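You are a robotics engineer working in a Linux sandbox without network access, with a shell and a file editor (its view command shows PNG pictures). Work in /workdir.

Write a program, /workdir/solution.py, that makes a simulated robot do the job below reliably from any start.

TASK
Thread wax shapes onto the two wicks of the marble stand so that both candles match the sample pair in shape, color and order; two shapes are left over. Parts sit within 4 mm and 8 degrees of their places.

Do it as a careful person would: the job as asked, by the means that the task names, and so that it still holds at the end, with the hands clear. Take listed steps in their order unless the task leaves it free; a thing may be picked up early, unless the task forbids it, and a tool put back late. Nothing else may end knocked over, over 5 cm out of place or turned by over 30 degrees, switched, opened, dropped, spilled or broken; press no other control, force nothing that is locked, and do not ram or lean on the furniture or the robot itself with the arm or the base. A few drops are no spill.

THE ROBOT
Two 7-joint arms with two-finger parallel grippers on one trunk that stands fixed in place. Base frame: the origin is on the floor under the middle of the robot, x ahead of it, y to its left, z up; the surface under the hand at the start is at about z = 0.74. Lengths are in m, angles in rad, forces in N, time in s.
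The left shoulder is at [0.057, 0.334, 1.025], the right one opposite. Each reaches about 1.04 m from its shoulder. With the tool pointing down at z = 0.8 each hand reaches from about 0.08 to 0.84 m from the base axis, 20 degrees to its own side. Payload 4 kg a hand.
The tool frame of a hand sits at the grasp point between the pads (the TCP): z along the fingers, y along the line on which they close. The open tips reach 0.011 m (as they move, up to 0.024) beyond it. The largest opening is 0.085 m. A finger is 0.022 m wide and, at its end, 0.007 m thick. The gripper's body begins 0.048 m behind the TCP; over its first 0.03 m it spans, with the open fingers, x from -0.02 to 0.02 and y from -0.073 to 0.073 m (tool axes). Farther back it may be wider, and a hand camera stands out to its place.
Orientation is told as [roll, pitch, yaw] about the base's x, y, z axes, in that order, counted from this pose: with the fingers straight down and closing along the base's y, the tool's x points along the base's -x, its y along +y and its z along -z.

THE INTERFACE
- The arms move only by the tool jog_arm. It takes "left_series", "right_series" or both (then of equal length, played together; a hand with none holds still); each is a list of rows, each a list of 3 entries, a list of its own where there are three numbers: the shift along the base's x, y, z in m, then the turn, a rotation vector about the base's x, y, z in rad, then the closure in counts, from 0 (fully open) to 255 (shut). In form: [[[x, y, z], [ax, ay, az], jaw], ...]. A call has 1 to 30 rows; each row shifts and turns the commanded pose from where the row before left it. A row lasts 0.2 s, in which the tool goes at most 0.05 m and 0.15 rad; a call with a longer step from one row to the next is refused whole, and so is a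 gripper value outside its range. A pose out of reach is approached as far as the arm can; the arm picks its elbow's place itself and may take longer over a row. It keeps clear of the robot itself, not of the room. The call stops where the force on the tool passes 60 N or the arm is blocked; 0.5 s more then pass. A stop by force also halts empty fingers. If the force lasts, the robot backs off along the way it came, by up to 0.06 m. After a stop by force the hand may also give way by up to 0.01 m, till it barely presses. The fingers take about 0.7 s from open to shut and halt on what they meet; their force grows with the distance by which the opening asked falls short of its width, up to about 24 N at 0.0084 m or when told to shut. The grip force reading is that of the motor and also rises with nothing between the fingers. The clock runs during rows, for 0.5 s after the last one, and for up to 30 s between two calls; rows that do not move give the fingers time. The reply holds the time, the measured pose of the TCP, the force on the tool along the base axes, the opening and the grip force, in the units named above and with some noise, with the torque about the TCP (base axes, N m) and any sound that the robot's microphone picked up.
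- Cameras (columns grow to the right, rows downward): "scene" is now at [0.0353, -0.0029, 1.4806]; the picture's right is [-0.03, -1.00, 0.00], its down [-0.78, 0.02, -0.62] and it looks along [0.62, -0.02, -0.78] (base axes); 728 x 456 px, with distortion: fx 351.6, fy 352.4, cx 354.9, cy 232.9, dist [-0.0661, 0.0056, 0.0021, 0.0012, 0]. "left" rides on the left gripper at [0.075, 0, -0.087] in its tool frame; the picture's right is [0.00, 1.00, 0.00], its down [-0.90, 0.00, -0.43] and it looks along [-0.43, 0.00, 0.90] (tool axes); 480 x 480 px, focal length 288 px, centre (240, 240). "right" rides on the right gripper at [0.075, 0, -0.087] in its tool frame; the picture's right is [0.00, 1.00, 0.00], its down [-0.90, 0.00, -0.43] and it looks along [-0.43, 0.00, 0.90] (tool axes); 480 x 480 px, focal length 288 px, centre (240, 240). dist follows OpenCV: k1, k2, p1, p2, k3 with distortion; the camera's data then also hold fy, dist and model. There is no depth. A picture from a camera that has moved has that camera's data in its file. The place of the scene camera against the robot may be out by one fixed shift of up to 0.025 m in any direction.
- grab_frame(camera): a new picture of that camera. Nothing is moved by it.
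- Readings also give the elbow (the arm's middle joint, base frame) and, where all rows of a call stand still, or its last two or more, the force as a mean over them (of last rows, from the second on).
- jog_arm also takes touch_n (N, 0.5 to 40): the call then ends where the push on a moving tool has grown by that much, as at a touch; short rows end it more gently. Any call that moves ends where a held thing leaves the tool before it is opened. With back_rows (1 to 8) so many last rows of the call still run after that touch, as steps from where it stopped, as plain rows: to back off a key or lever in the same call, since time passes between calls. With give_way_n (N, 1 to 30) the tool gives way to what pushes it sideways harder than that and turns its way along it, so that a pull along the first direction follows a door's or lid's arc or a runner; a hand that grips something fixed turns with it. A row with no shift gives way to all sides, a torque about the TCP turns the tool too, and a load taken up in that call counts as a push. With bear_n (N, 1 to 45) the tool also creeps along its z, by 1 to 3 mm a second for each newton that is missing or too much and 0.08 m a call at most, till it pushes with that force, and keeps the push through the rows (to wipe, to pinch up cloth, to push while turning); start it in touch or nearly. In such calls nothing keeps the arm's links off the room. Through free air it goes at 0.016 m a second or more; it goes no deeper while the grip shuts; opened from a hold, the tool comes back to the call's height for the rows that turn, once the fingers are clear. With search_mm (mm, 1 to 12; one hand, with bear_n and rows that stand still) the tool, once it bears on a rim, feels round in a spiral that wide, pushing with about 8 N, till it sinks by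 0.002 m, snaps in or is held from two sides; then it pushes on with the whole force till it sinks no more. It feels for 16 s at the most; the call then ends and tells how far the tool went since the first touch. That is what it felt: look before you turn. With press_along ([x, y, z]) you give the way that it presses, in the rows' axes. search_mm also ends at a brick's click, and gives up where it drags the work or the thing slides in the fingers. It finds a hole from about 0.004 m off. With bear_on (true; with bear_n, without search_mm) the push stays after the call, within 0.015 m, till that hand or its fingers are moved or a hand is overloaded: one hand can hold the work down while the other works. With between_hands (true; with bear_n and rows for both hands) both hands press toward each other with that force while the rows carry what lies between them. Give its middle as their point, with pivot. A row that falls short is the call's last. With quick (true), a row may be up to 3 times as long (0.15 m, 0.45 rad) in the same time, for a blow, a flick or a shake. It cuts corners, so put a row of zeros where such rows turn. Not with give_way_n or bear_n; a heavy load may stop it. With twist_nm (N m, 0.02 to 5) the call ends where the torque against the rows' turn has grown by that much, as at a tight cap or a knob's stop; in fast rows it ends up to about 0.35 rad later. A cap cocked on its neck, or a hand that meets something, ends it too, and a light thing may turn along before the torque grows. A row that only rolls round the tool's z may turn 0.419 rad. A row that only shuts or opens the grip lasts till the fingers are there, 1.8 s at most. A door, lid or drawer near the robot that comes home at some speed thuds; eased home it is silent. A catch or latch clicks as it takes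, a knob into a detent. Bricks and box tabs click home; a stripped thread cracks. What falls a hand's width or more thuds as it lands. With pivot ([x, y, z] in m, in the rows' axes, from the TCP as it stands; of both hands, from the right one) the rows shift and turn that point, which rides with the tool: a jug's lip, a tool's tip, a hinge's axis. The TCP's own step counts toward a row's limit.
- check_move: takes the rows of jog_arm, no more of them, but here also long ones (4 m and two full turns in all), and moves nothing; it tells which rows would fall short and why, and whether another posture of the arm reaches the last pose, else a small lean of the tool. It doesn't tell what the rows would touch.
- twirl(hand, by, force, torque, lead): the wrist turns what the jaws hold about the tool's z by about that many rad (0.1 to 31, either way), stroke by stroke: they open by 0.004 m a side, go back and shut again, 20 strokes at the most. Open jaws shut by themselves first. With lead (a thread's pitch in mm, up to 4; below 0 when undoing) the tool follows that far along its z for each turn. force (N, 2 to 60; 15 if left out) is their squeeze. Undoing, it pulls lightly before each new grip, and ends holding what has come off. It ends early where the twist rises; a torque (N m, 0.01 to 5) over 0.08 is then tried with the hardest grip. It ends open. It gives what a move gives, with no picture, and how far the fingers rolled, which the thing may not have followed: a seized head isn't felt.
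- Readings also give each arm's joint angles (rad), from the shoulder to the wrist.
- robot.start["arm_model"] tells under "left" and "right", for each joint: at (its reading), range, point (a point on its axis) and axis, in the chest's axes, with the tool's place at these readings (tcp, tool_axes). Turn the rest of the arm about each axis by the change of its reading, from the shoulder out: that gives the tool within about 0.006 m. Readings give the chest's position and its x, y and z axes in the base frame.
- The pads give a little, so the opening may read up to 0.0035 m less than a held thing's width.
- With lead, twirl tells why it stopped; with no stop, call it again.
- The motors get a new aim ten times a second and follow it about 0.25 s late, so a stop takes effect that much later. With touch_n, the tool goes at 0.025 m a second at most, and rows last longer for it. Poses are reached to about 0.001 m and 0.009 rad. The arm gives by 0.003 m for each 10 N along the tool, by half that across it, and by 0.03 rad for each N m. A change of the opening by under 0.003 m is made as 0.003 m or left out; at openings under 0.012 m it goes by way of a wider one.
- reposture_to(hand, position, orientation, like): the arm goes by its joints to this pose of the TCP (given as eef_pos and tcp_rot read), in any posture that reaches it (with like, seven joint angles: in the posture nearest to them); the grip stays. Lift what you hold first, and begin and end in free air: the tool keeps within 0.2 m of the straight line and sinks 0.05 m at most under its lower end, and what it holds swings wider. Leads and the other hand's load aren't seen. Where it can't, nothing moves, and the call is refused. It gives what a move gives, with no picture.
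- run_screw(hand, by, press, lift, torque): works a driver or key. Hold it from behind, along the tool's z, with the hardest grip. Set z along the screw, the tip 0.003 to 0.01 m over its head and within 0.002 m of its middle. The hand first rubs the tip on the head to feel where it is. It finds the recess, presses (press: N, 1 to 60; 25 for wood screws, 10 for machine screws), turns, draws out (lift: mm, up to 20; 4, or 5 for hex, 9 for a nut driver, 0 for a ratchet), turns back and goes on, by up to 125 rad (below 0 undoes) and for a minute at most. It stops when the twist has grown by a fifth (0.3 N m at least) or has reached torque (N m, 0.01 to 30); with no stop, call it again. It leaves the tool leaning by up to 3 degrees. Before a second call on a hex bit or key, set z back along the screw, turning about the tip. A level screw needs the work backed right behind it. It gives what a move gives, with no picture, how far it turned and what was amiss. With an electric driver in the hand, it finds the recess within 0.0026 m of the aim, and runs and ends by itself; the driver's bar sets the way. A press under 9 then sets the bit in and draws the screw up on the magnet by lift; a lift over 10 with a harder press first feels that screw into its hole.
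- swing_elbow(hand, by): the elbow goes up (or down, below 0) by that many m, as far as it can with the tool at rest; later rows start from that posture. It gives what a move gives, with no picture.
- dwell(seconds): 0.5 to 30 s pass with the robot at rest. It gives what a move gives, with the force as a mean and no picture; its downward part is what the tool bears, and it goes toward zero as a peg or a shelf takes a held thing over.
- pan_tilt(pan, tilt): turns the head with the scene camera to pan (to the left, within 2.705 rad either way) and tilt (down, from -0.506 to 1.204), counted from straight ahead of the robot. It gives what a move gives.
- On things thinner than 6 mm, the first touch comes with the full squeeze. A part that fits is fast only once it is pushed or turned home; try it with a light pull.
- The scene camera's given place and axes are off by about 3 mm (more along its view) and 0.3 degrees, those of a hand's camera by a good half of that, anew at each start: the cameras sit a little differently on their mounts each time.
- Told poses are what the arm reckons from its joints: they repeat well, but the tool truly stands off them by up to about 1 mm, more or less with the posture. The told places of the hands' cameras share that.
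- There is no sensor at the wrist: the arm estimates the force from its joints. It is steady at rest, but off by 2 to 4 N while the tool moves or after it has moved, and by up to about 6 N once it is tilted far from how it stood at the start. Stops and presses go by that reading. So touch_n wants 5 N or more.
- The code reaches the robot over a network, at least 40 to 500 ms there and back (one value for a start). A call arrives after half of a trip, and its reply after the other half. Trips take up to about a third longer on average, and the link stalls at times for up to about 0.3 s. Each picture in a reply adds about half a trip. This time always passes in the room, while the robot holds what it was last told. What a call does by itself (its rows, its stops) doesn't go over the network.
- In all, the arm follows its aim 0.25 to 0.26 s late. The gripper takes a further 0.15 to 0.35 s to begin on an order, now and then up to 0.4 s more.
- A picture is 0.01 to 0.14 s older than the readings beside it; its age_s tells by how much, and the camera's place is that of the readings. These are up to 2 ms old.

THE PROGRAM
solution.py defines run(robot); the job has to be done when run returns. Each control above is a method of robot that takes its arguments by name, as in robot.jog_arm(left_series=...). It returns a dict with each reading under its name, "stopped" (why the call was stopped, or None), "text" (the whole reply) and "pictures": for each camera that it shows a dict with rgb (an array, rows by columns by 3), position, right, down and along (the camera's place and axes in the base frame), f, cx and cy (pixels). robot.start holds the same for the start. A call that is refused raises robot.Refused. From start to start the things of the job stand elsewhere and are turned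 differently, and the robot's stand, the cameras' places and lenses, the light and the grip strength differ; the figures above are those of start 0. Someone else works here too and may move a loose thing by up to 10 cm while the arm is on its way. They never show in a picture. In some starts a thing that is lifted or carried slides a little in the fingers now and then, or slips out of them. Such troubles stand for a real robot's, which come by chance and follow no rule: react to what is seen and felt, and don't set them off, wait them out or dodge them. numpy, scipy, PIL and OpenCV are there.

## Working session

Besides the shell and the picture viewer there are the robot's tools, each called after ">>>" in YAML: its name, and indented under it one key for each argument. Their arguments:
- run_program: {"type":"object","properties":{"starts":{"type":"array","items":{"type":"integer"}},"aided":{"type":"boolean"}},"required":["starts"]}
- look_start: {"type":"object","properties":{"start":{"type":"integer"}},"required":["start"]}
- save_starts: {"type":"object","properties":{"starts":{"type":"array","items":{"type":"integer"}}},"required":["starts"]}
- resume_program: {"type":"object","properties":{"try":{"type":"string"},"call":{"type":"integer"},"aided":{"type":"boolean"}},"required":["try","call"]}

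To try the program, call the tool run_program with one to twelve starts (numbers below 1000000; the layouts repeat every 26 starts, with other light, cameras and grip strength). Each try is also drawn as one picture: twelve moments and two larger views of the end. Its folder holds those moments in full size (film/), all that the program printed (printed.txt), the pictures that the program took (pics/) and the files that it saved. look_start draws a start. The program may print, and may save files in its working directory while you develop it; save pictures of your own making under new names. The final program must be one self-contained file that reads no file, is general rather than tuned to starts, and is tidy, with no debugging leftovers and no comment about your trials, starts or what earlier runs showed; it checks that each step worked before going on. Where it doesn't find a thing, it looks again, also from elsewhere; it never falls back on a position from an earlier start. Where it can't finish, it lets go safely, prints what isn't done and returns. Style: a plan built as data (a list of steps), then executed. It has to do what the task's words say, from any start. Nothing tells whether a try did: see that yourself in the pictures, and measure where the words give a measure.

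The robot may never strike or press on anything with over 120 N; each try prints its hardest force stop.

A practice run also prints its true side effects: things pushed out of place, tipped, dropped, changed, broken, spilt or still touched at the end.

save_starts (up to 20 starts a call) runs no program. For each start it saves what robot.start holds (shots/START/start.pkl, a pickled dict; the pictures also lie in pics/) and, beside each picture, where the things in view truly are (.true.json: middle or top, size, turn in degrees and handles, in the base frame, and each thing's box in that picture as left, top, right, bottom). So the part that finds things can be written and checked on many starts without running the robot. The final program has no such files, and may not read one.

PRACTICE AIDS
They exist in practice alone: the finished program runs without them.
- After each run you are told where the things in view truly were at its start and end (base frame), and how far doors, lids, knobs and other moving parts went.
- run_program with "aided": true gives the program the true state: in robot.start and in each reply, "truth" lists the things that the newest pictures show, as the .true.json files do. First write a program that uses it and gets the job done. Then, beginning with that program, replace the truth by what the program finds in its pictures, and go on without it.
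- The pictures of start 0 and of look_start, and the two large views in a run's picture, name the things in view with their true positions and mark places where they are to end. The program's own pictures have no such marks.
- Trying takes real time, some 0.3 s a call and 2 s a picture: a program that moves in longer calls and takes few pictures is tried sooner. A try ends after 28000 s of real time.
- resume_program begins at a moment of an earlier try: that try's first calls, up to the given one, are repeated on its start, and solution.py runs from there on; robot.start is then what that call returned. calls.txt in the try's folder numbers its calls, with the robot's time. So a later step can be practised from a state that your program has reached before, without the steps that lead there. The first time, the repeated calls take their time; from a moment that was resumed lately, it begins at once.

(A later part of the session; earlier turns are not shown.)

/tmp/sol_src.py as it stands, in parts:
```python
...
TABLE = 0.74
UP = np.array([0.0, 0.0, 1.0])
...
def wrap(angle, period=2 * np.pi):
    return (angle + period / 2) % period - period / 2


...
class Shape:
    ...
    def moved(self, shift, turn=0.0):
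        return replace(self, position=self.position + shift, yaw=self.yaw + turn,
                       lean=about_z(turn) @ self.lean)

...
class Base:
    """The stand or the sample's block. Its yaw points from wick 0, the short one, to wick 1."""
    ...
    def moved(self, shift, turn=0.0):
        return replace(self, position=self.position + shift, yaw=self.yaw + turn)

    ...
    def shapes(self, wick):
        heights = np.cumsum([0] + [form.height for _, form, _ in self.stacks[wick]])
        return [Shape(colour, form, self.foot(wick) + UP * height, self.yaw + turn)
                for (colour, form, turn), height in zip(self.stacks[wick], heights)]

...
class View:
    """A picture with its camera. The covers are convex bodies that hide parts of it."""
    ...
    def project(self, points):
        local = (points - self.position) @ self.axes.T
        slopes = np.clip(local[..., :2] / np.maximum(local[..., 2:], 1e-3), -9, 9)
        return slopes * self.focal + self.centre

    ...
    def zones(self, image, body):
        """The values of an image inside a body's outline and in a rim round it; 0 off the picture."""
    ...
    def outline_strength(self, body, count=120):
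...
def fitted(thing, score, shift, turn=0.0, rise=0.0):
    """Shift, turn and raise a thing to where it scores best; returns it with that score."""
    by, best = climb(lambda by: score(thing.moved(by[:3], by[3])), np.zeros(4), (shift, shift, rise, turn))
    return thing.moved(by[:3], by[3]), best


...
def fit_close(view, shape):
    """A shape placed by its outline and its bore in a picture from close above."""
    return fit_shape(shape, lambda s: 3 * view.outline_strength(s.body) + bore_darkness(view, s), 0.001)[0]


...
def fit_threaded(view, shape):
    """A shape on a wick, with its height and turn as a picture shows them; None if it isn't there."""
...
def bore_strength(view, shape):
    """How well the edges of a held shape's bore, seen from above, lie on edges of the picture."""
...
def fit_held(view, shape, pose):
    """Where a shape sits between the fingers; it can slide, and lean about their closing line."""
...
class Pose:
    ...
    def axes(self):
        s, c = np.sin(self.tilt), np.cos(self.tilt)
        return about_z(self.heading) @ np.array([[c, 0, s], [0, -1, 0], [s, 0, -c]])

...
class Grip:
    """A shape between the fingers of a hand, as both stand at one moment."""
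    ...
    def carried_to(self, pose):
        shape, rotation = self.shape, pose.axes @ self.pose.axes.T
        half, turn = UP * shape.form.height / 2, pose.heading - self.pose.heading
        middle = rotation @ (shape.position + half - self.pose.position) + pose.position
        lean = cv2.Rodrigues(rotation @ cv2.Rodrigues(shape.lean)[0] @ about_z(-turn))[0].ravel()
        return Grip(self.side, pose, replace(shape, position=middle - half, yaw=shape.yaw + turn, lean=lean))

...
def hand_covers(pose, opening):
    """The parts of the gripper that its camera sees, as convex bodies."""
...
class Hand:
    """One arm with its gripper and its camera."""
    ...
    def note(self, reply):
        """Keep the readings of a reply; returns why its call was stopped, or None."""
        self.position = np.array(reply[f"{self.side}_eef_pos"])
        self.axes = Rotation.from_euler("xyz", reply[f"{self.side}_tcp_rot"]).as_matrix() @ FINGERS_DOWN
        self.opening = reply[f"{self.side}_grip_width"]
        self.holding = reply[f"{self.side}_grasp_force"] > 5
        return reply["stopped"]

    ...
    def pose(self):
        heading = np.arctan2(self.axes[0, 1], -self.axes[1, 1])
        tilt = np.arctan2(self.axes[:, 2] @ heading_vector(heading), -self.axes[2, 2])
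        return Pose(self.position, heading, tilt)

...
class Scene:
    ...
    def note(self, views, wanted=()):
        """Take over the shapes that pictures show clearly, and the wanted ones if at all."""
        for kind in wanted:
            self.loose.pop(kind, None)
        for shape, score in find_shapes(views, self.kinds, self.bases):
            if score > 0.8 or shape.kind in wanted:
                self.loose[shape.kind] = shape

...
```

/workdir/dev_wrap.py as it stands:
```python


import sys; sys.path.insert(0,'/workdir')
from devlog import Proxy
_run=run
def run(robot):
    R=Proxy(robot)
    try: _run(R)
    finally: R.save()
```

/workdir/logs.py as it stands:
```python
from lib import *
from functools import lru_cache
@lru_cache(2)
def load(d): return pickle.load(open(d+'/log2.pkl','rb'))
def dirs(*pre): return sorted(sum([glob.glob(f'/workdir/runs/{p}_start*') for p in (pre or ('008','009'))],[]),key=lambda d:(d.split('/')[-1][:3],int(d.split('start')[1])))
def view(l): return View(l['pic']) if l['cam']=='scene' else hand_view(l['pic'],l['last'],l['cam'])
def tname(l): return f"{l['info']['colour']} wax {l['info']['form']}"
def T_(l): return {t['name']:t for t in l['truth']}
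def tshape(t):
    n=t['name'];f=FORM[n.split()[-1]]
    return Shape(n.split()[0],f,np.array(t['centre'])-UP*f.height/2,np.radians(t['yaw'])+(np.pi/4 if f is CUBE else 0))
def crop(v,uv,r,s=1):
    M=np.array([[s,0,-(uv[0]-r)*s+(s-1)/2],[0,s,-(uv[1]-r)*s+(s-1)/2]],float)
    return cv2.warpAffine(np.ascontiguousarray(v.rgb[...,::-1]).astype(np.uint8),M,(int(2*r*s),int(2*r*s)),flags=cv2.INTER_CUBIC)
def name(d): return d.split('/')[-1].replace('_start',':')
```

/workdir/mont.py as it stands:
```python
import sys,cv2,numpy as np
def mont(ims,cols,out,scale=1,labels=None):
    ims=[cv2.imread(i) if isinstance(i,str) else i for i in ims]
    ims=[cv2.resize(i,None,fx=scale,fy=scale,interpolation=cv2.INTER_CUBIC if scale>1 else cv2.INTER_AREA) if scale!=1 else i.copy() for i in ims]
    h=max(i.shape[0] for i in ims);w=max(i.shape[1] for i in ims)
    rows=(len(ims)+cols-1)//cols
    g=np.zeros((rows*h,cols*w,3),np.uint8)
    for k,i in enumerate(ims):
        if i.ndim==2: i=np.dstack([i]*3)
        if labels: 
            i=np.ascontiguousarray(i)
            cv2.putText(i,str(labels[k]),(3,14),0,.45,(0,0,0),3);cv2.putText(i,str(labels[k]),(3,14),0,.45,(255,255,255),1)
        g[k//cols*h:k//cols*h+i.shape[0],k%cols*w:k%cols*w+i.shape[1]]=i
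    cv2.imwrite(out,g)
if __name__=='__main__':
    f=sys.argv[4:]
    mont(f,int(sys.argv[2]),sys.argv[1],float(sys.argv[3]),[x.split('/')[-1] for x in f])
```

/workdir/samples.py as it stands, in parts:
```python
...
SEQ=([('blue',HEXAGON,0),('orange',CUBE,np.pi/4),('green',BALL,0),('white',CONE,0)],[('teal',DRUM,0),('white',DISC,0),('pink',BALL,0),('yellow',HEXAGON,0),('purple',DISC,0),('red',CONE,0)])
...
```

>>> resume_program:
  try: "014_start101"
  call: 122
  aided: true

```text
start 101: the program ran to its end; ended at 259 s after 25 calls; force stops 0; side effects: sc orange cube is still touched; picture: runs/018_start101/film.png
truly, at the start (base frame, m): marble candle stand middle [0.573, 0.13, 0.819], turned 88.0 degrees; teal wax drum middle [0.729, -0.15, 0.75], turned 105.0 degrees; white wax disc middle [0.696, 0.121, 0.747], turned -48.0 degrees; pink wax ball middle [0.612, -0.249, 0.756], turned 47.0 degrees; yellow wax hexagon middle [0.482, -0.077, 0.748], turned -42.0 degrees; purple wax disc middle [0.484, -0.254, 0.747], turned 115.0 degrees; red wax cone middle [0.689, -0.353, 0.755], turned 67.0 degrees; blue wax hexagon middle [0.758, 0.028, 0.748], turned 104.0 degrees; orange wax cube middle [0.665, 0.307, 0.753], turned -55.0 degrees; green wax ball middle [0.773, 0.392, 0.756], turned -100.0 degrees; white wax cone middle [0.673, 0.029, 0.755], turned 139.0 degrees; yellow wax ball middle [0.616, -0.138, 0.756], turned -64.0 degrees; red wax drum middle [0.521, 0.323, 0.75], turned -29.0 degrees; pillar mold leaflet middle [0.911, -0.14, 0.873], turned 90.0 degrees
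truly, at the end (base frame, m): marble candle stand middle [0.573, 0.13, 0.819], turned 88.0 degrees; teal wax drum middle [0.572, 0.085, 0.772], turned 136.0 degrees; white wax disc middle [0.696, 0.121, 0.747], turned -48.0 degrees; pink wax ball middle [0.612, -0.249, 0.756], turned 47.0 degrees; yellow wax hexagon middle [0.482, -0.077, 0.748], turned -42.0 degrees; purple wax disc middle [0.484, -0.254, 0.747], turned 115.0 degrees; red wax cone middle [0.689, -0.353, 0.755], turned 67.0 degrees; blue wax hexagon middle [0.575, 0.175, 0.77], turned 90.0 degrees; orange wax cube middle [0.575, 0.174, 0.791], turned -91.0 degrees; green wax ball middle [0.773, 0.392, 0.756], turned -100.0 degrees; white wax cone middle [0.673, 0.029, 0.755], turned 139.0 degrees; red wax drum middle [0.521, 0.323, 0.75], turned -29.0 degrees; yellow wax ball middle [0.616, -0.138, 0.756], turned -64.0 degrees; sample candle pair middle [0.917, 0.223, 0.834], turned -104.0 degrees; fall candle middle [0.857, -0.54, 0.824], turned -85.0 degrees
over [0.5711, 0.1788, 0.9172] [-1.1, -0.8, 1.6] 0.0319 None [('blue', [0.575, 0.175, 0.77], 90.0, 0), ('oran', [0.575, 0.175, 0.904], -91.0, 1)]
down [0.5711, 0.1786, 0.8119] [-0.7, -1.0, 3.3] 0.0319 None [('blue', [0.575, 0.175, 0.77], 90.0, 0), ('oran', [0.575, 0.174, 0.798], -91.0, 1)]
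down [0.571, 0.1785, 0.8103] [-1.6, -1.1, 2.9] 0.0319 None [('blue', [0.575, 0.175, 0.77], 90.0, 0), ('oran', [0.575, 0.174, 0.797], -91.0, 1)]
down [0.5711, 0.1785, 0.8105] [-1.6, -1.0, 2.9] 0.0319 None [('blue', [0.575, 0.175, 0.77], 90.0, 0), ('oran', [0.575, 0.174, 0.797], -91.0, 1)]
down [0.571, 0.1782, 0.8096] [-1.3, -0.6, 2.9] 0.0319 None [('blue', [0.575, 0.175, 0.77], 90.0, 0), ('oran', [0.575, 0.174, 0.796], -91.0, 1)]
down [0.571, 0.1784, 0.8081] [-1.6, -0.7, 2.7] 0.0319 None [('blue', [0.575, 0.175, 0.77], 90.0, 0), ('oran', [0.575, 0.174, 0.795], -91.0, 1)]
down [0.5713, 0.1782, 0.8068] [-2.3, -0.7, 2.5] 0.0319 None [('blue', [0.575, 0.175, 0.77], 90.0, 0), ('oran', [0.575, 0.174, 0.794], -91.0, 1)]
down [0.5711, 0.1785, 0.8057] [-1.3, -0.3, 2.3] 0.0319 None [('blue', [0.575, 0.175, 0.77], 90.0, 0), ('oran', [0.575, 0.174, 0.793], -91.0, 1)]
down [0.5711, 0.1785, 0.8048] [-2.1, -0.9, 2.2] 0.0319 None [('blue', [0.575, 0.175, 0.77], 90.0, 0), ('oran', [0.575, 0.174, 0.792], -91.0, 1)]
down [0.5711, 0.1785, 0.8045] [-2.1, -0.5, 4.2] 0.0319 None [('blue', [0.575, 0.175, 0.77], 90.0, 0), ('oran', [0.575, 0.174, 0.791], -91.0, 1)]
down [0.5711, 0.1785, 0.8044] [-2.2, -0.6, 5.1] 0.0319 None [('blue', [0.575, 0.175, 0.77], 90.0, 0), ('oran', [0.575, 0.174, 0.791], -91.0, 1)]
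down [0.5711, 0.1785, 0.8044] [-2.5, -0.4, 7.0] 0.0319 None [('blue', [0.575, 0.175, 0.77], 90.0, 0), ('oran', [0.575, 0.174, 0.791], -91.0, 0)]
down [0.5713, 0.1784, 0.8042] [-3.0, -0.4, 8.4] 0.0319 None [('blue', [0.575, 0.175, 0.77], 90.0, 0), ('oran', [0.575, 0.174, 0.791], -91.0, 0)]
```

```bash
cd /workdir && cat > solution.py <<'E'
def run(robot):
    def show(tag,r):
        print(tag,r['left_eef_pos'],r['left_force'],r['stopped'],end=' ')
        t=robot.grab_frame(camera='left')
        print([(x['name'][:4],x['centre'][2],x['yaw'],x['tilt']) for x in t.get('truth',[]) if 'blue' in x['name'] or 'orange' in x['name']])
        return r['left_eef_pos'][2]
    jaw=round(255*(1-(0.03196-0.005)/0.085))
    z=robot.start['left_eef_pos'][2]
    for goal in (0.8055,0.8085,0.8075,0.8065,0.8055,0.805,0.8045,0.804,0.8055,0.805):
        n=int((z-goal)/0.005)+1
        z=show(goal,robot.jog_arm(left_series=[[[0,0,(goal-z)/n],[0,0,0],jaw]]*n,touch_n=8))
        z=robot.jog_arm(left_series=[[[0,0,0.01],[0,0,0],jaw]]*4+[[[0,0,0],[0,0,0],jaw]]*2)['left_eef_pos'][2]
E
```

```text
(no output)
```

>>> resume_program:
  try: "014_start101"
  call: 122
  aided: true

```text
start 101: the program ran to its end; ended at 289 s after 30 calls; force stops 0; side effects: sc orange cube is still touched; picture: runs/019_start101/film.png
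truly, at the start (base frame, m): marble candle stand middle [0.573, 0.13, 0.819], turned 88.0 degrees; teal wax drum middle [0.729, -0.15, 0.75], turned 105.0 degrees; white wax disc middle [0.696, 0.121, 0.747], turned -48.0 degrees; pink wax ball middle [0.612, -0.249, 0.756], turned 47.0 degrees; yellow wax hexagon middle [0.482, -0.077, 0.748], turned -42.0 degrees; purple wax disc middle [0.484, -0.254, 0.747], turned 115.0 degrees; red wax cone middle [0.689, -0.353, 0.755], turned 67.0 degrees; blue wax hexagon middle [0.758, 0.028, 0.748], turned 104.0 degrees; orange wax cube middle [0.665, 0.307, 0.753], turned -55.0 degrees; green wax ball middle [0.773, 0.392, 0.756], turned -100.0 degrees; white wax cone middle [0.673, 0.029, 0.755], turned 139.0 degrees; yellow wax ball middle [0.616, -0.138, 0.756], turned -64.0 degrees; red wax drum middle [0.521, 0.323, 0.75], turned -29.0 degrees; pillar mold leaflet middle [0.911, -0.14, 0.873], turned 90.0 degrees
truly, at the end (base frame, m): marble candle stand middle [0.573, 0.13, 0.819], turned 88.0 degrees; teal wax drum middle [0.572, 0.085, 0.772], turned 136.0 degrees; white wax disc middle [0.696, 0.121, 0.747], turned -48.0 degrees; pink wax ball middle [0.612, -0.249, 0.756], turned 47.0 degrees; yellow wax hexagon middle [0.482, -0.077, 0.748], turned -42.0 degrees; purple wax disc middle [0.484, -0.254, 0.747], turned 115.0 degrees; red wax cone middle [0.689, -0.353, 0.755], turned 67.0 degrees; blue wax hexagon middle [0.575, 0.175, 0.77], turned 106.0 degrees; orange wax cube middle [0.575, 0.174, 0.831], turned -91.0 degrees; white wax cone middle [0.673, 0.029, 0.755], turned 139.0 degrees; red wax drum middle [0.521, 0.323, 0.75], turned -29.0 degrees; yellow wax ball middle [0.616, -0.138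, 0.756], turned -64.0 degrees; sample candle pair middle [0.917, 0.223, 0.834], turned -104.0 degrees; fall candle middle [0.857, -0.54, 0.824], turned -85.0 degrees
0.8055 [0.5713, 0.1785, 0.8044] [-1.7, -1.2, 3.2] None [('blue', 0.77, 106.0, 0), ('oran', 0.791, -91.0, 1)]
0.8085 [0.5715, 0.1785, 0.8088] [-1.9, 0.4, 1.1] None [('blue', 0.77, 106.0, 0), ('oran', 0.796, -91.0, 1)]
0.8075 [0.5713, 0.1786, 0.8066] [-1.9, 0.8, 2.7] None [('blue', 0.77, 106.0, 0), ('oran', 0.794, -91.0, 0)]
0.8065 [0.5711, 0.179, 0.807] [-0.8, -0.2, 1.7] None [('blue', 0.77, 106.0, 0), ('oran', 0.794, -91.0, 0)]
0.8055 [0.5713, 0.1788, 0.8057] [-2.1, -1.0, 1.7] None [('blue', 0.77, 106.0, 0), ('oran', 0.792, -91.0, 0)]
0.805 [0.571, 0.1789, 0.8045] [-1.4, -0.5, 4.0] None [('blue', 0.77, 106.0, 0), ('oran', 0.791, -91.0, 0)]
0.8045 [0.5714, 0.1787, 0.8045] [-2.5, -1.5, 1.4] None [('blue', 0.77, 106.0, 0), ('oran', 0.791, -91.0, 0)]
0.804 [0.5713, 0.1786, 0.8043] [-0.9, -1.2, 3.1] None [('blue', 0.77, 106.0, 0), ('oran', 0.791, -91.0, 0)]
0.8055 [0.5712, 0.1786, 0.8046] [-0.8, -0.4, 2.1] None [('blue', 0.77, 106.0, 0), ('oran', 0.791, -91.0, 0)]
0.805 [0.5712, 0.1783, 0.8042] [-1.5, -2.0, 3.1] None [('blue', 0.77, 106.0, 0), ('oran', 0.791, -91.0, 0)]
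```

```bash
cd /workdir && cat > solution.py <<'E'
def run(robot):
    def show(tag,r):
        print(tag,r['left_eef_pos'],r['left_force'],r['stopped'],end=' ')
        t=robot.grab_frame(camera='left')
        print([(x['name'][:4],x['centre'][2],x['yaw'],x['tilt']) for x in t.get('truth',[]) if 'blue' in x['name'] or 'orange' in x['name']])
        return r['left_eef_pos'][2]
    jaw=round(255*(1-(0.03196-0.005)/0.085))
    z=robot.start['left_eef_pos'][2];goal=0.8055
    n=int((z-goal)/0.005)+1
    z=show(goal,robot.jog_arm(left_series=[[[0,0,(goal-z)/n],[0,0,0],jaw]]*(n-1)+[[[0,0,(goal-z)/n+.003],[0,0,0],jaw]],touch_n=8))
    show('opened',robot.jog_arm(left_series=[[[0,0,0],[0,0,0],111]]*3))
    show('risen',robot.jog_arm(left_series=[[[0,0,0.023],[0,0,0],111]]*7))
E
```

```text
(no output)
```

>>> resume_program:
  try: "014_start101"
  call: 122
  aided: true

```text
start 101: the program ran to its end; ended at 253 s after 6 calls; force stops 0; side effects: none; picture: runs/020_start101/film.png
truly, at the start (base frame, m): marble candle stand middle [0.573, 0.13, 0.819], turned 88.0 degrees; teal wax drum middle [0.729, -0.15, 0.75], turned 105.0 degrees; white wax disc middle [0.696, 0.121, 0.747], turned -48.0 degrees; pink wax ball middle [0.612, -0.249, 0.756], turned 47.0 degrees; yellow wax hexagon middle [0.482, -0.077, 0.748], turned -42.0 degrees; purple wax disc middle [0.484, -0.254, 0.747], turned 115.0 degrees; red wax cone middle [0.689, -0.353, 0.755], turned 67.0 degrees; blue wax hexagon middle [0.758, 0.028, 0.748], turned 104.0 degrees; orange wax cube middle [0.665, 0.307, 0.753], turned -55.0 degrees; green wax ball middle [0.773, 0.392, 0.756], turned -100.0 degrees; white wax cone middle [0.673, 0.029, 0.755], turned 139.0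 degrees; yellow wax ball middle [0.616, -0.138, 0.756], turned -64.0 degrees; red wax drum middle [0.521, 0.323, 0.75], turned -29.0 degrees; pillar mold leaflet middle [0.911, -0.14, 0.873], turned 90.0 degrees
truly, at the end (base frame, m): marble candle stand middle [0.573, 0.13, 0.819], turned 88.0 degrees; teal wax drum middle [0.572, 0.085, 0.772], turned 136.0 degrees; white wax disc middle [0.696, 0.121, 0.747], turned -48.0 degrees; pink wax ball middle [0.612, -0.249, 0.756], turned 47.0 degrees; yellow wax hexagon middle [0.482, -0.077, 0.748], turned -42.0 degrees; purple wax disc middle [0.484, -0.254, 0.747], turned 115.0 degrees; red wax cone middle [0.689, -0.353, 0.755], turned 67.0 degrees; blue wax hexagon middle [0.575, 0.175, 0.77], turned 106.0 degrees; orange wax cube middle [0.575, 0.174, 0.791], turned -91.0 degrees; white wax cone middle [0.673, 0.029, 0.755], turned 139.0 degrees; red wax drum middle [0.521, 0.323, 0.75], turned -29.0 degrees; fall candle middle [0.857, -0.54, 0.824], turned -85.0 degrees; yellow wax ball middle [0.616, -0.138, 0.756], turned -64.0 degrees; sample candle pair middle [0.917, 0.223, 0.834], turned -104.0 degrees
0.8055 [0.5713, 0.1785, 0.807] [-1.1, -1.0, 3.4] None [('blue', 0.77, 106.0, 0), ('oran', 0.794, -91.0, 1)]
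opened [0.5712, 0.1785, 0.807] [-1.1, -1.0, 3.6] None [('blue', 0.77, 106.0, 0), ('oran', 0.791, -91.0, 0)]
risen [0.5712, 0.1786, 0.9682] [-0.3, 0.6, 0.2] None [('blue', 0.77, 106.0, 0), ('oran', 0.791, -91.0, 0)]
```

```bash
cd /workdir && cat > solution.py <<'E'
def run(robot):
    def show(tag,r):
        print(tag,r['left_eef_pos'],r['left_force'],r['stopped'],end=' ')
        t=robot.grab_frame(camera='left')
        print([(x['name'][:4],x['centre'],x['yaw'],x['tilt']) for x in t.get('truth',[]) if x['name'][:4] in('blue','oran','marb')])
        return r['left_eef_pos'][2]
    jaw=round(255*(1-(0.03196-0.005)/0.085))
    z=robot.start['left_eef_pos'][2];goal=0.8055
    n=int((z-goal)/0.005)+1
    show(goal,robot.jog_arm(left_series=[[[0,0,(goal-z)/n],[0,0,0],jaw]]*11,touch_n=8))
    show(goal,robot.jog_arm(left_series=[[[0,0,(goal-z)/n],[0,0,0],jaw]]*11,touch_n=8))
E
```

```text
(no output)
```

>>> resume_program:
  try: "014_start101"
  call: 122
  aided: true

```text
start 101: the program ran to its end; ended at 250 s after 4 calls; force stops 0; side effects: sc orange cube is still touched; picture: runs/021_start101/film.png
truly, at the start (base frame, m): marble candle stand middle [0.573, 0.13, 0.819], turned 88.0 degrees; teal wax drum middle [0.729, -0.15, 0.75], turned 105.0 degrees; white wax disc middle [0.696, 0.121, 0.747], turned -48.0 degrees; pink wax ball middle [0.612, -0.249, 0.756], turned 47.0 degrees; yellow wax hexagon middle [0.482, -0.077, 0.748], turned -42.0 degrees; purple wax disc middle [0.484, -0.254, 0.747], turned 115.0 degrees; red wax cone middle [0.689, -0.353, 0.755], turned 67.0 degrees; blue wax hexagon middle [0.758, 0.028, 0.748], turned 104.0 degrees; orange wax cube middle [0.665, 0.307, 0.753], turned -55.0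 degrees; green wax ball middle [0.773, 0.392, 0.756], turned -100.0 degrees; white wax cone middle [0.673, 0.029, 0.755], turned 139.0 degrees; yellow wax ball middle [0.616, -0.138, 0.756], turned -64.0 degrees; red wax drum middle [0.521, 0.323, 0.75], turned -29.0 degrees; pillar mold leaflet middle [0.911, -0.14, 0.873], turned 90.0 degrees
truly, at the end (base frame, m): marble candle stand middle [0.573, 0.13, 0.819], turned 88.0 degrees; teal wax drum middle [0.572, 0.085, 0.772], turned 136.0 degrees; white wax disc middle [0.696, 0.121, 0.747], turned -48.0 degrees; pink wax ball middle [0.612, -0.249, 0.756], turned 47.0 degrees; yellow wax hexagon middle [0.482, -0.077, 0.748], turned -42.0 degrees; purple wax disc middle [0.484, -0.254, 0.747], turned 115.0 degrees; red wax cone middle [0.689, -0.353, 0.755], turned 67.0 degrees; blue wax hexagon middle [0.575, 0.175, 0.77], turned 106.0 degrees; orange wax cube middle [0.575, 0.174, 0.795], turned -91.0 degrees; green wax ball middle [0.773, 0.392, 0.756], turned -100.0 degrees; white wax cone middle [0.673, 0.029, 0.755], turned 139.0 degrees; red wax drum middle [0.521, 0.323, 0.75], turned -29.0 degrees; yellow wax ball middle [0.616, -0.138, 0.756], turned -64.0 degrees; sample candle pair middle [0.917, 0.223, 0.834], turned -104.0 degrees; fall candle middle [0.857, -0.54, 0.824], turned -85.0 degrees
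0.8055 [0.5714, 0.1786, 0.8627] [-0.2, -0.7, 1.5] None [('marb', [0.573, 0.13, 0.819], 88.0, 0), ('blue', [0.575, 0.175, 0.77], 106.0, 0), ('oran', [0.575, 0.174, 0.849], -91.0, 1)]
0.8055 [0.571, 0.1784, 0.8086] [-2.1, -2.4, 2.5] None [('marb', [0.573, 0.13, 0.819], 88.0, 0), ('blue', [0.575, 0.175, 0.77], 106.0, 0), ('oran', [0.575, 0.174, 0.795], -91.0, 1)]
```

```bash
cd /workdir && sed -i 's/\]\]\*11,touch_n=8))/]]*K,touch_n=8))/' solution.py && sed -i '1i K=6' solution.py && cat >> solution.py <<'E'
    show(goal,robot.jog_arm(left_series=[[[0,0,(goal-z)/n],[0,0,0],jaw]]*K,touch_n=8))
E
```

```text
(no output)
```

>>> resume_program:
  try: "014_start101"
  call: 122
  aided: true

```text
start 101: the program ran to its end; ended at 250 s after 6 calls; force stops 0; side effects: sc orange cube is still touched; picture: runs/022_start101/film.png
truly, at the start (base frame, m): marble candle stand middle [0.573, 0.13, 0.819], turned 88.0 degrees; teal wax drum middle [0.729, -0.15, 0.75], turned 105.0 degrees; white wax disc middle [0.696, 0.121, 0.747], turned -48.0 degrees; pink wax ball middle [0.612, -0.249, 0.756], turned 47.0 degrees; yellow wax hexagon middle [0.482, -0.077, 0.748], turned -42.0 degrees; purple wax disc middle [0.484, -0.254, 0.747], turned 115.0 degrees; red wax cone middle [0.689, -0.353, 0.755], turned 67.0 degrees; blue wax hexagon middle [0.758, 0.028, 0.748], turned 104.0 degrees; orange wax cube middle [0.665, 0.307, 0.753], turned -55.0 degrees; green wax ball middle [0.773, 0.392, 0.756], turned -100.0 degrees; white wax cone middle [0.673, 0.029, 0.755], turned 139.0 degrees; yellow wax ball middle [0.616, -0.138, 0.756], turned -64.0 degrees; red wax drum middle [0.521, 0.323, 0.75], turned -29.0 degrees; pillar mold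 leaflet middle [0.911, -0.14, 0.873], turned 90.0 degrees
truly, at the end (base frame, m): marble candle stand middle [0.573, 0.13, 0.819], turned 88.0 degrees; teal wax drum middle [0.572, 0.085, 0.772], turned 136.0 degrees; white wax disc middle [0.696, 0.121, 0.747], turned -48.0 degrees; pink wax ball middle [0.612, -0.249, 0.756], turned 47.0 degrees; yellow wax hexagon middle [0.482, -0.077, 0.748], turned -42.0 degrees; purple wax disc middle [0.484, -0.254, 0.747], turned 115.0 degrees; red wax cone middle [0.689, -0.353, 0.755], turned 67.0 degrees; blue wax hexagon middle [0.575, 0.175, 0.77], turned 106.0 degrees; orange wax cube middle [0.575, 0.174, 0.815], turned -91.0 degrees; green wax ball middle [0.773, 0.392, 0.756], turned -100.0 degrees; white wax cone middle [0.673, 0.029, 0.755], turned 139.0 degrees; red wax drum middle [0.521, 0.323, 0.75], turned -29.0 degrees; yellow wax ball middle [0.616, -0.138, 0.756], turned -64.0 degrees; sample candle pair middle [0.917, 0.223, 0.834], turned -104.0 degrees; fall candle middle [0.857, -0.54, 0.824], turned -85.0 degrees
0.8055 [0.5714, 0.1786, 0.8873] [-0.3, -1.1, 1.0] None [('marb', [0.573, 0.13, 0.819], 88.0, 0), ('blue', [0.575, 0.175, 0.77], 106.0, 0), ('oran', [0.575, 0.174, 0.874], -91.0, 1)]
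0.8055 [0.5707, 0.1789, 0.858] [-0.9, -2.0, 1.0] None [('marb', [0.573, 0.13, 0.819], 88.0, 0), ('blue', [0.575, 0.175, 0.77], 106.0, 0), ('oran', [0.575, 0.175, 0.845], -91.0, 1)]
0.8055 [0.5713, 0.1786, 0.8284] [-1.9, -1.8, 3.4] None [('marb', [0.573, 0.13, 0.819], 88.0, 0), ('blue', [0.575, 0.175, 0.77], 106.0, 0), ('oran', [0.575, 0.174, 0.815], -91.0, 1)]
```

```bash
cd /workdir && cat > solution.py <<'E'
import numpy as np
def run(robot):
    rng=np.random.default_rng(1)
    jaw=round(255*(1-(0.03196-0.005)/0.085));Z=[0,0,0]
    p0=np.array(robot.start['left_eef_pos']);p=p0.copy()
    def state():
        T={x['name'][:4]:x for x in robot.grab_frame(camera='left')['truth']}
        return T['blue']['yaw'],T['oran']['tilt'],T['marb']['centre'][:2],T['marb']['yaw']
    y=state()[0];out={}
    for i in range(16):
        off=np.r_[rng.uniform(-1.3,1.3,2)*1e-3,0]
        for s in(0.005,0.0015):
            for _ in range(2):
                r=robot.jog_arm(left_series=[[list(p0+off-p),Z,jaw]]+[[Z,Z,jaw]]*2);p=np.array(r['left_eef_pos'])
            e=(p-p0)[:2]*1e3
            r=robot.jog_arm(left_series=[[[0,0,-s],Z,jaw]]*int(round(.03/s)),touch_n=8);st=r['stopped']
            a=state()
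            r=robot.jog_arm(left_series=[[[0,0,.005],Z,jaw]]*6+[[Z,Z,jaw]]);p=np.array(r['left_eef_pos'])
            b=state()
            out.setdefault(s,[]).append(f'({e[0]:.1f},{e[1]:.1f}){"S" if st else ""}:{a[0]-y:.0f}/{b[0]-a[0]:.0f}');y=b[0]
    for s in out: print(s,' '.join(out[s]))
    print(b)
E
```

```text
(no output)
```

>>> resume_program:
  try: "014_start101"
  call: 122
  aided: true

```text
start 101: the program ran to its end; ended at 490 s after 193 calls; force stops 0; side effects: sc orange cube is still touched; picture: runs/023_start101/film.png
truly, at the start (base frame, m): marble candle stand middle [0.573, 0.13, 0.819], turned 88.0 degrees; teal wax drum middle [0.729, -0.15, 0.75], turned 105.0 degrees; white wax disc middle [0.696, 0.121, 0.747], turned -48.0 degrees; pink wax ball middle [0.612, -0.249, 0.756], turned 47.0 degrees; yellow wax hexagon middle [0.482, -0.077, 0.748], turned -42.0 degrees; purple wax disc middle [0.484, -0.254, 0.747], turned 115.0 degrees; red wax cone middle [0.689, -0.353, 0.755], turned 67.0 degrees; blue wax hexagon middle [0.758, 0.028, 0.748], turned 104.0 degrees; orange wax cube middle [0.665, 0.307, 0.753], turned -55.0 degrees; green wax ball middle [0.773, 0.392, 0.756], turned -100.0 degrees; white wax cone middle [0.673, 0.029, 0.755], turned 139.0 degrees; yellow wax ball middle [0.616, -0.138, 0.756], turned -64.0 degrees; red wax drum middle [0.521, 0.323, 0.75], turned -29.0 degrees; pillar mold leaflet middle [0.911, -0.14, 0.873], turned 90.0 degrees
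truly, at the end (base frame, m): marble candle stand middle [0.573, 0.13, 0.819], turned 88.0 degrees; teal wax drum middle [0.572, 0.085, 0.772], turned 136.0 degrees; white wax disc middle [0.696, 0.121, 0.747], turned -48.0 degrees; pink wax ball middle [0.612, -0.249, 0.756], turned 47.0 degrees; yellow wax hexagon middle [0.482, -0.077, 0.748], turned -42.0 degrees; purple wax disc middle [0.484, -0.254, 0.747], turned 115.0 degrees; red wax cone middle [0.689, -0.353, 0.755], turned 67.0 degrees; blue wax hexagon middle [0.575, 0.175, 0.77], turned 90.0 degrees; orange wax cube middle [0.575, 0.174, 0.904], turned -91.0 degrees; white wax cone middle [0.673, 0.029, 0.755], turned 139.0 degrees; red wax drum middle [0.521, 0.323, 0.75], turned -29.0 degrees; yellow wax ball middle [0.616, -0.138, 0.756], turned -64.0 degrees; sample candle pair middle [0.917, 0.223, 0.834], turned -104.0 degrees; fall candle middle [0.857, -0.54, 0.824], turned -85.0 degrees
0.005 (0.0,1.1):0/0 (-1.1,1.4):0/0 (0.4,-0.7):0/0 (1.1,-0.8)S:0/0 (0.6,-1.1):0/0 (0.4,-0.1):0/0 (0.3,1.0):0/0 (0.5,-0.1):0/0 (-1.4,-1.0):0/0 (-0.5,-0.7):0/0 (1.2,0.3):0/0 (-0.4,1.3):0/0 (1.5,0.9):0/0 (0.3,-0.5):0/0 (-1.3,1.7):0/0 (0.1,-0.9):0/0
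0.0015 (-0.6,1.6):0/0 (0.1,1.7):0/0 (-1.2,0.3):0/0 (0.7,0.1):0/0 (0.0,-1.4):0/0 (0.9,0.0):0/0 (-1.0,0.3):0/0 (-1.1,-0.2):0/0 (-0.7,0.5):0/0 (-0.8,-0.7):0/0 (1.3,0.0):0/0 (0.0,1.5):0/0 (1.2,0.5):0/0 (-0.1,-0.4):0/0 (-0.8,0.6):0/0 (0.9,-1.2):0/0
(90.0, 0, [0.573, 0.13], 88.0)
```

```bash
cd /workdir && cat src/p*.py dev_wrap.py > solution.py && head -12 lib.py && cat > t_held.py <<'E'
from samples import *
from multiprocessing import Pool
np.set_printoptions(precision=1,suppress=True)
def one(d):
    log,_=load(d);T={};out=[];g=None
    for l in log:
        T.update(T_(l));tag=l['stack'][1]
        if not l['info'] or tag not in('pick','line_up'): continue
        H=Hand.__new__(Hand);H.side=l['cam'];H.note(l['last']);i=l['info']
        v=View({**l['pic'],'position':l['pic']['position']-H.axes@i['err']},hand_covers(H.pose,H.opening));t=T[tname(l)]
        if tag=='pick':
            s=tshape(t);s.position[2]=TABLE
            if H.holding: g=Grip(H.side,H.pose,fit_close(v,s))
            continue
        nom=g.carried_to(H.pose).shape;s,sc=fit_held(v,nom,H.pose)
        out.append((name(d),l['n'],tname(l),t['tilt'],np.degrees(s.lean@H.pose.axes[:,1]),sc,bore_strength(v,s),(np.array(t['centre'])-s.position-UP*s.form.height/2)*1e3,(s.position-nom.position)[2]*1e3))
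    return out
if __name__=='__main__':
    with Pool(2) as p: R=sum(p.map(one,dirs(*sys.argv[1:])),[])
    ok=[r for r in R if r[3]<3]
    print(len(ok),'upright: lean',np.percentile([abs(r[4]) for r in ok],[50,90,100]),'score',np.percentile([r[5] for r in ok],[0,10,50]).round(2).tolist(),'bore',np.percentile([r[6] for r in ok],[0,10,50]).round(2).tolist())
    for r in R:
        if r[3]>=3 or abs(r[4])>7: print(*r[:4],'%.1f sc %.2f bore %.2f'%r[4:7],r[7],'%.1f'%r[8])
E
OMP_NUM_THREADS=1 python t_held.py 008 009 010 011 012 013 015 2>&1 | tail -50
```

```text
import os,glob
def load_src(*names):
    src=''.join(open(f).read() for f in sorted(glob.glob('/workdir/src/p*.py')) if not names or any(n in f for n in names))
    import types,sys
    m=types.ModuleType('sol'); sys.modules['sol']=m
    open('/tmp/sol_src.py','w').write(src)
    exec(compile(src,'/tmp/sol_src.py','exec'),m.__dict__)
    return m
S=load_src()
globals().update({k:v for k,v in S.__dict__.items() if not k.startswith('__')})
import pickle
np.set_printoptions(precision=4,suppress=True,linewidth=200)
81 upright: lean [0.8 1.9 4.1] score [0.81, 1.08, 1.31] bore [0.38, 0.47, 0.56]
011:52 54 blue wax hexagon 5 2.7 sc 1.29 bore 0.58 [-0.3 -0.5  6.1] -7.5
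011:69 57 blue wax hexagon 3 4.4 sc 1.50 bore 0.65 [0.1 0.9 4.9] -5.2
012:21 69 blue wax hexagon 3 0.2 sc 1.23 bore 0.51 [-0.2  2.4  6.5] -9.0
012:21 136 orange wax cube 3 -0.1 sc 1.10 bore 0.38 [-0.4  0.2  2.2] -3.5
012:21 140 orange wax cube 3 -4.2 sc 1.13 bore 0.43 [ 0.7 -1.4  3.8] -4.2
012:21 143 orange wax cube 7 -0.1 sc 1.09 bore 0.39 [ 0.6 -0.2  4.8] -5.8
012:21 271 yellow wax hexagon 5 1.6 sc 1.22 bore 0.47 [-0.2 -0.4  5.6] -10.0
013:19 216 green wax ball 5 -1.0 sc 1.16 bore 0.35 [ 0.2 -0.4  1.8] -1.0
013:21 182 orange wax cube 19 9.5 sc 0.81 bore 0.25 [-1.3  1.4 -1.9] -9.8
013:21 283 pink wax ball 6 1.1 sc 1.02 bore 0.21 [-0.9  1.5  3.7] -3.2
```

```bash
cd /workdir && cat > t_under.py <<'E'
from samples import *
from multiprocessing import Pool
import json
np.set_printoptions(precision=1,suppress=True)
def one(d):
    log,_=load(d);T={};out=[]
    for l in log:
        T.update(T_(l));tag=l['stack'][1]
        if not l['info'] or tag!='inspect': continue
        H=Hand.__new__(Hand);H.side=l['cam'];H.note(l['last']);i=l['info'];w=i['wick'];c=i['count'][w]
        if c==0 or not SEQ[w][c-1][1].sides: continue
        st=Base(SLAB,np.array(i['stand'][:3]),i['stand'][3],tuple(q[:c+1] for q in SEQ))
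        under,top=st.shapes(w)[-2:]
        v=View({**l['pic'],'position':l['pic']['position']-H.axes@i['err']},hand_covers(H.pose,H.opening)+[top.body])
        s=fit_threaded(v,under);t=tshape(T[f'{under.colour} wax {under.form.name}'])
        out.append((str(under),name(d),np.degrees(wrap(s.yaw-t.yaw,s.form.period)) if s else np.nan,(s.position-t.position)[2]*1e3 if s else np.nan))
    return out
if __name__=='__main__':
    with Pool(2) as p: R=sum(p.map(one,dirs(*sys.argv[1:])),[])
    for k in dict.fromkeys(r[0] for r in R): print(k,np.array([r[2] for r in R if r[0]==k]),'dz',np.array([r[3] for r in R if r[0]==k]))
    c=json.load(open('runs/014_start101/pics/156_left.json'));c['rgb']=cv2.imread('runs/014_start101/pics/156_left.png')[...,::-1]
    st=Base(SLAB,np.array([.5735,.1297,TABLE]),np.radians(88+180),tuple(q[:2] for q in SEQ));under,top=st.shapes(0)
    s=fit_threaded(View(c,[top.body]),under);print(s and np.degrees(wrap(s.yaw-under.yaw,s.form.period)))
E
OMP_NUM_THREADS=1 python t_under.py 011 012 013 015 2>&1 | tail
```

```text
blue hexagon [nan nan nan nan nan nan nan nan nan] dz [nan nan nan nan nan nan nan nan nan]
orange cube [nan nan nan nan nan nan nan nan] dz [nan nan nan nan nan nan nan nan]
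yellow hexagon [nan nan nan nan nan nan nan nan] dz [nan nan nan nan nan nan nan nan]
None
```

```bash
cd /workdir && cat > t_u2.py <<'E'
from samples import *
from mont import mont
ims=[]
for d in dirs('013'):
    log,_=load(d)
    for l in log:
        if not l['info'] or l['stack'][1]!='inspect': continue
        i=l['info'];w=i['wick'];c=i['count'][w]
        if c==0 or not SEQ[w][c-1][1].sides: continue
        st=Base(SLAB,np.array(i['stand'][:3]),i['stand'][3],tuple(q[:c+1] for q in SEQ));v=View(l['pic'])
        ims.append(crop(v,v.project(st.shapes(w)[-1].position),45,2.5))
mont(ims,6,'v/a.png')
E
python t_u2.py
```

```text
(no output)
```

View /workdir/v/a.png

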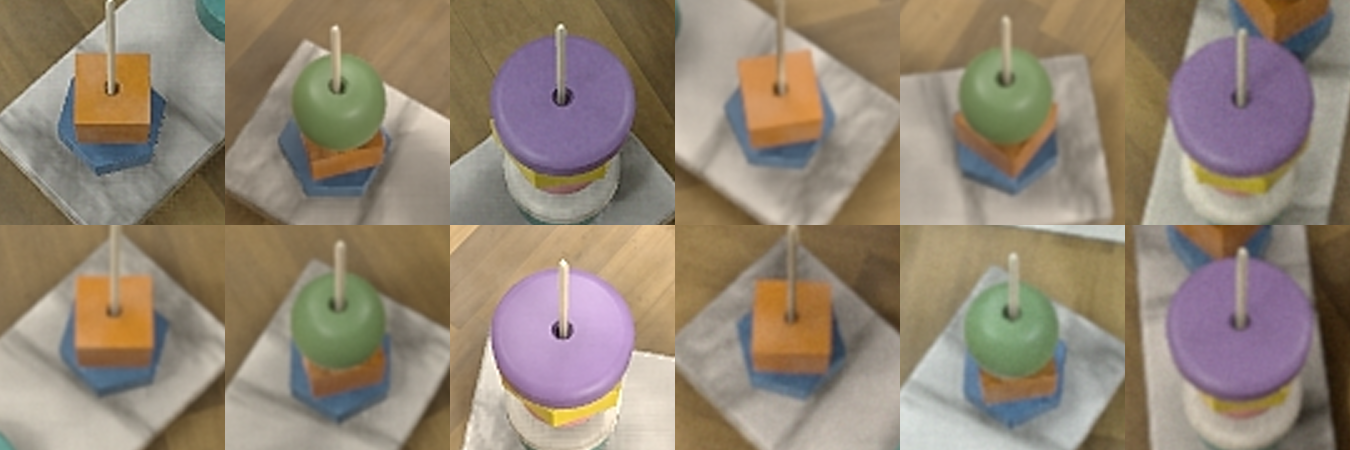

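```bash
cd /workdir && cat > t_under.py <<'E'
from samples import *
from multiprocessing import Pool
import json
np.set_printoptions(precision=0,suppress=True)
def fits(v,shape):
    votes=v.votes(shape.colour,GLARE.get(shape.colour,()))
    def area(s):
        inside,rim=v.zones(votes,s.body)
        return (np.sum(inside==MATCH)-np.sum(inside<UNSURE))/inside.size
    out=[]
    for w in(0,1,3):
        sc=lambda s:v.outline_strength(s.body)+w*area(s)
        F=[fitted(shape.moved(0,t),sc,0.0008,0.06) for t in np.linspace(0,shape.form.period,6,endpoint=False)]
        out.append(max(F,key=lambda f:f[1])[0])
    return out
def one(d):
    log,_=load(d);T={};out=[]
    for l in log:
        T.update(T_(l));tag=l['stack'][1]
        if not l['info'] or tag not in('inspect','verify'): continue
        H=Hand.__new__(Hand);H.side=l['cam'];H.note(l['last']);i=l['info'];w=i['wick'];c=i['count'][w]
        if c==0 or not SEQ[w][c-1][1].sides: continue
        st=Base(SLAB,np.array(i['stand'][:3]),i['stand'][3],tuple(q[:c+1] for q in SEQ))
        under,top=st.shapes(w)[-2:]
        v=View({**l['pic'],'position':l['pic']['position']-H.axes@i['err']},hand_covers(H.pose,H.opening)+[top.body])
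        t=tshape(T[f'{under.colour} wax {under.form.name}'])
        out.append((str(under),name(d),[np.degrees(wrap(s.yaw-t.yaw,s.form.period)) for s in fits(v,under)]))
    return out
if __name__=='__main__':
    with Pool(2) as p: R=sum(p.map(one,dirs(*sys.argv[1:])),[])
    for k in dict.fromkeys(r[0] for r in R): print(k);print(np.array([r[2] for r in R if r[0]==k]).T)
    c=json.load(open('runs/014_start101/pics/156_left.json'));c['rgb']=cv2.imread('runs/014_start101/pics/156_left.png')[...,::-1]
    st=Base(SLAB,np.array([.5735,.1297,TABLE]),np.radians(88+180),tuple(q[:2] for q in SEQ));under,top=st.shapes(0)
    print([np.degrees(wrap(s.yaw-under.yaw,s.form.period)).round() for s in fits(View(c,[top.body]),under)])
E
OMP_NUM_THREADS=1 python t_under.py 011 012 013 015 2>&1 | tail -20
```

```text
blue hexagon
[[ 0.  1. -1.  0.  1. -1. -0. -0.  0.]
 [ 1.  0.  0.  0. -1. -1. -0. -1.  0.]
 [ 2. -1.  0.  0. -1. -1. -0. -1.  0.]]
orange cube
[[ 0. -2.  1.  2.  1.  3. -1.  1.]
 [ 2. -2.  0.  1.  0. -1. -2. -0.]
 [ 2.  1. -2. -1.  1. -0. -1. -2.]]
yellow hexagon
[[-2. 21. -1.  2. -4. -1. 26.  0.]
 [-2. 18.  1.  0.  0.  1. 16.  0.]
 [-2.  0.  2.  0.  0.  1. -0.  1.]]
[np.float64(17.0), np.float64(16.0), np.float64(17.0)]
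```

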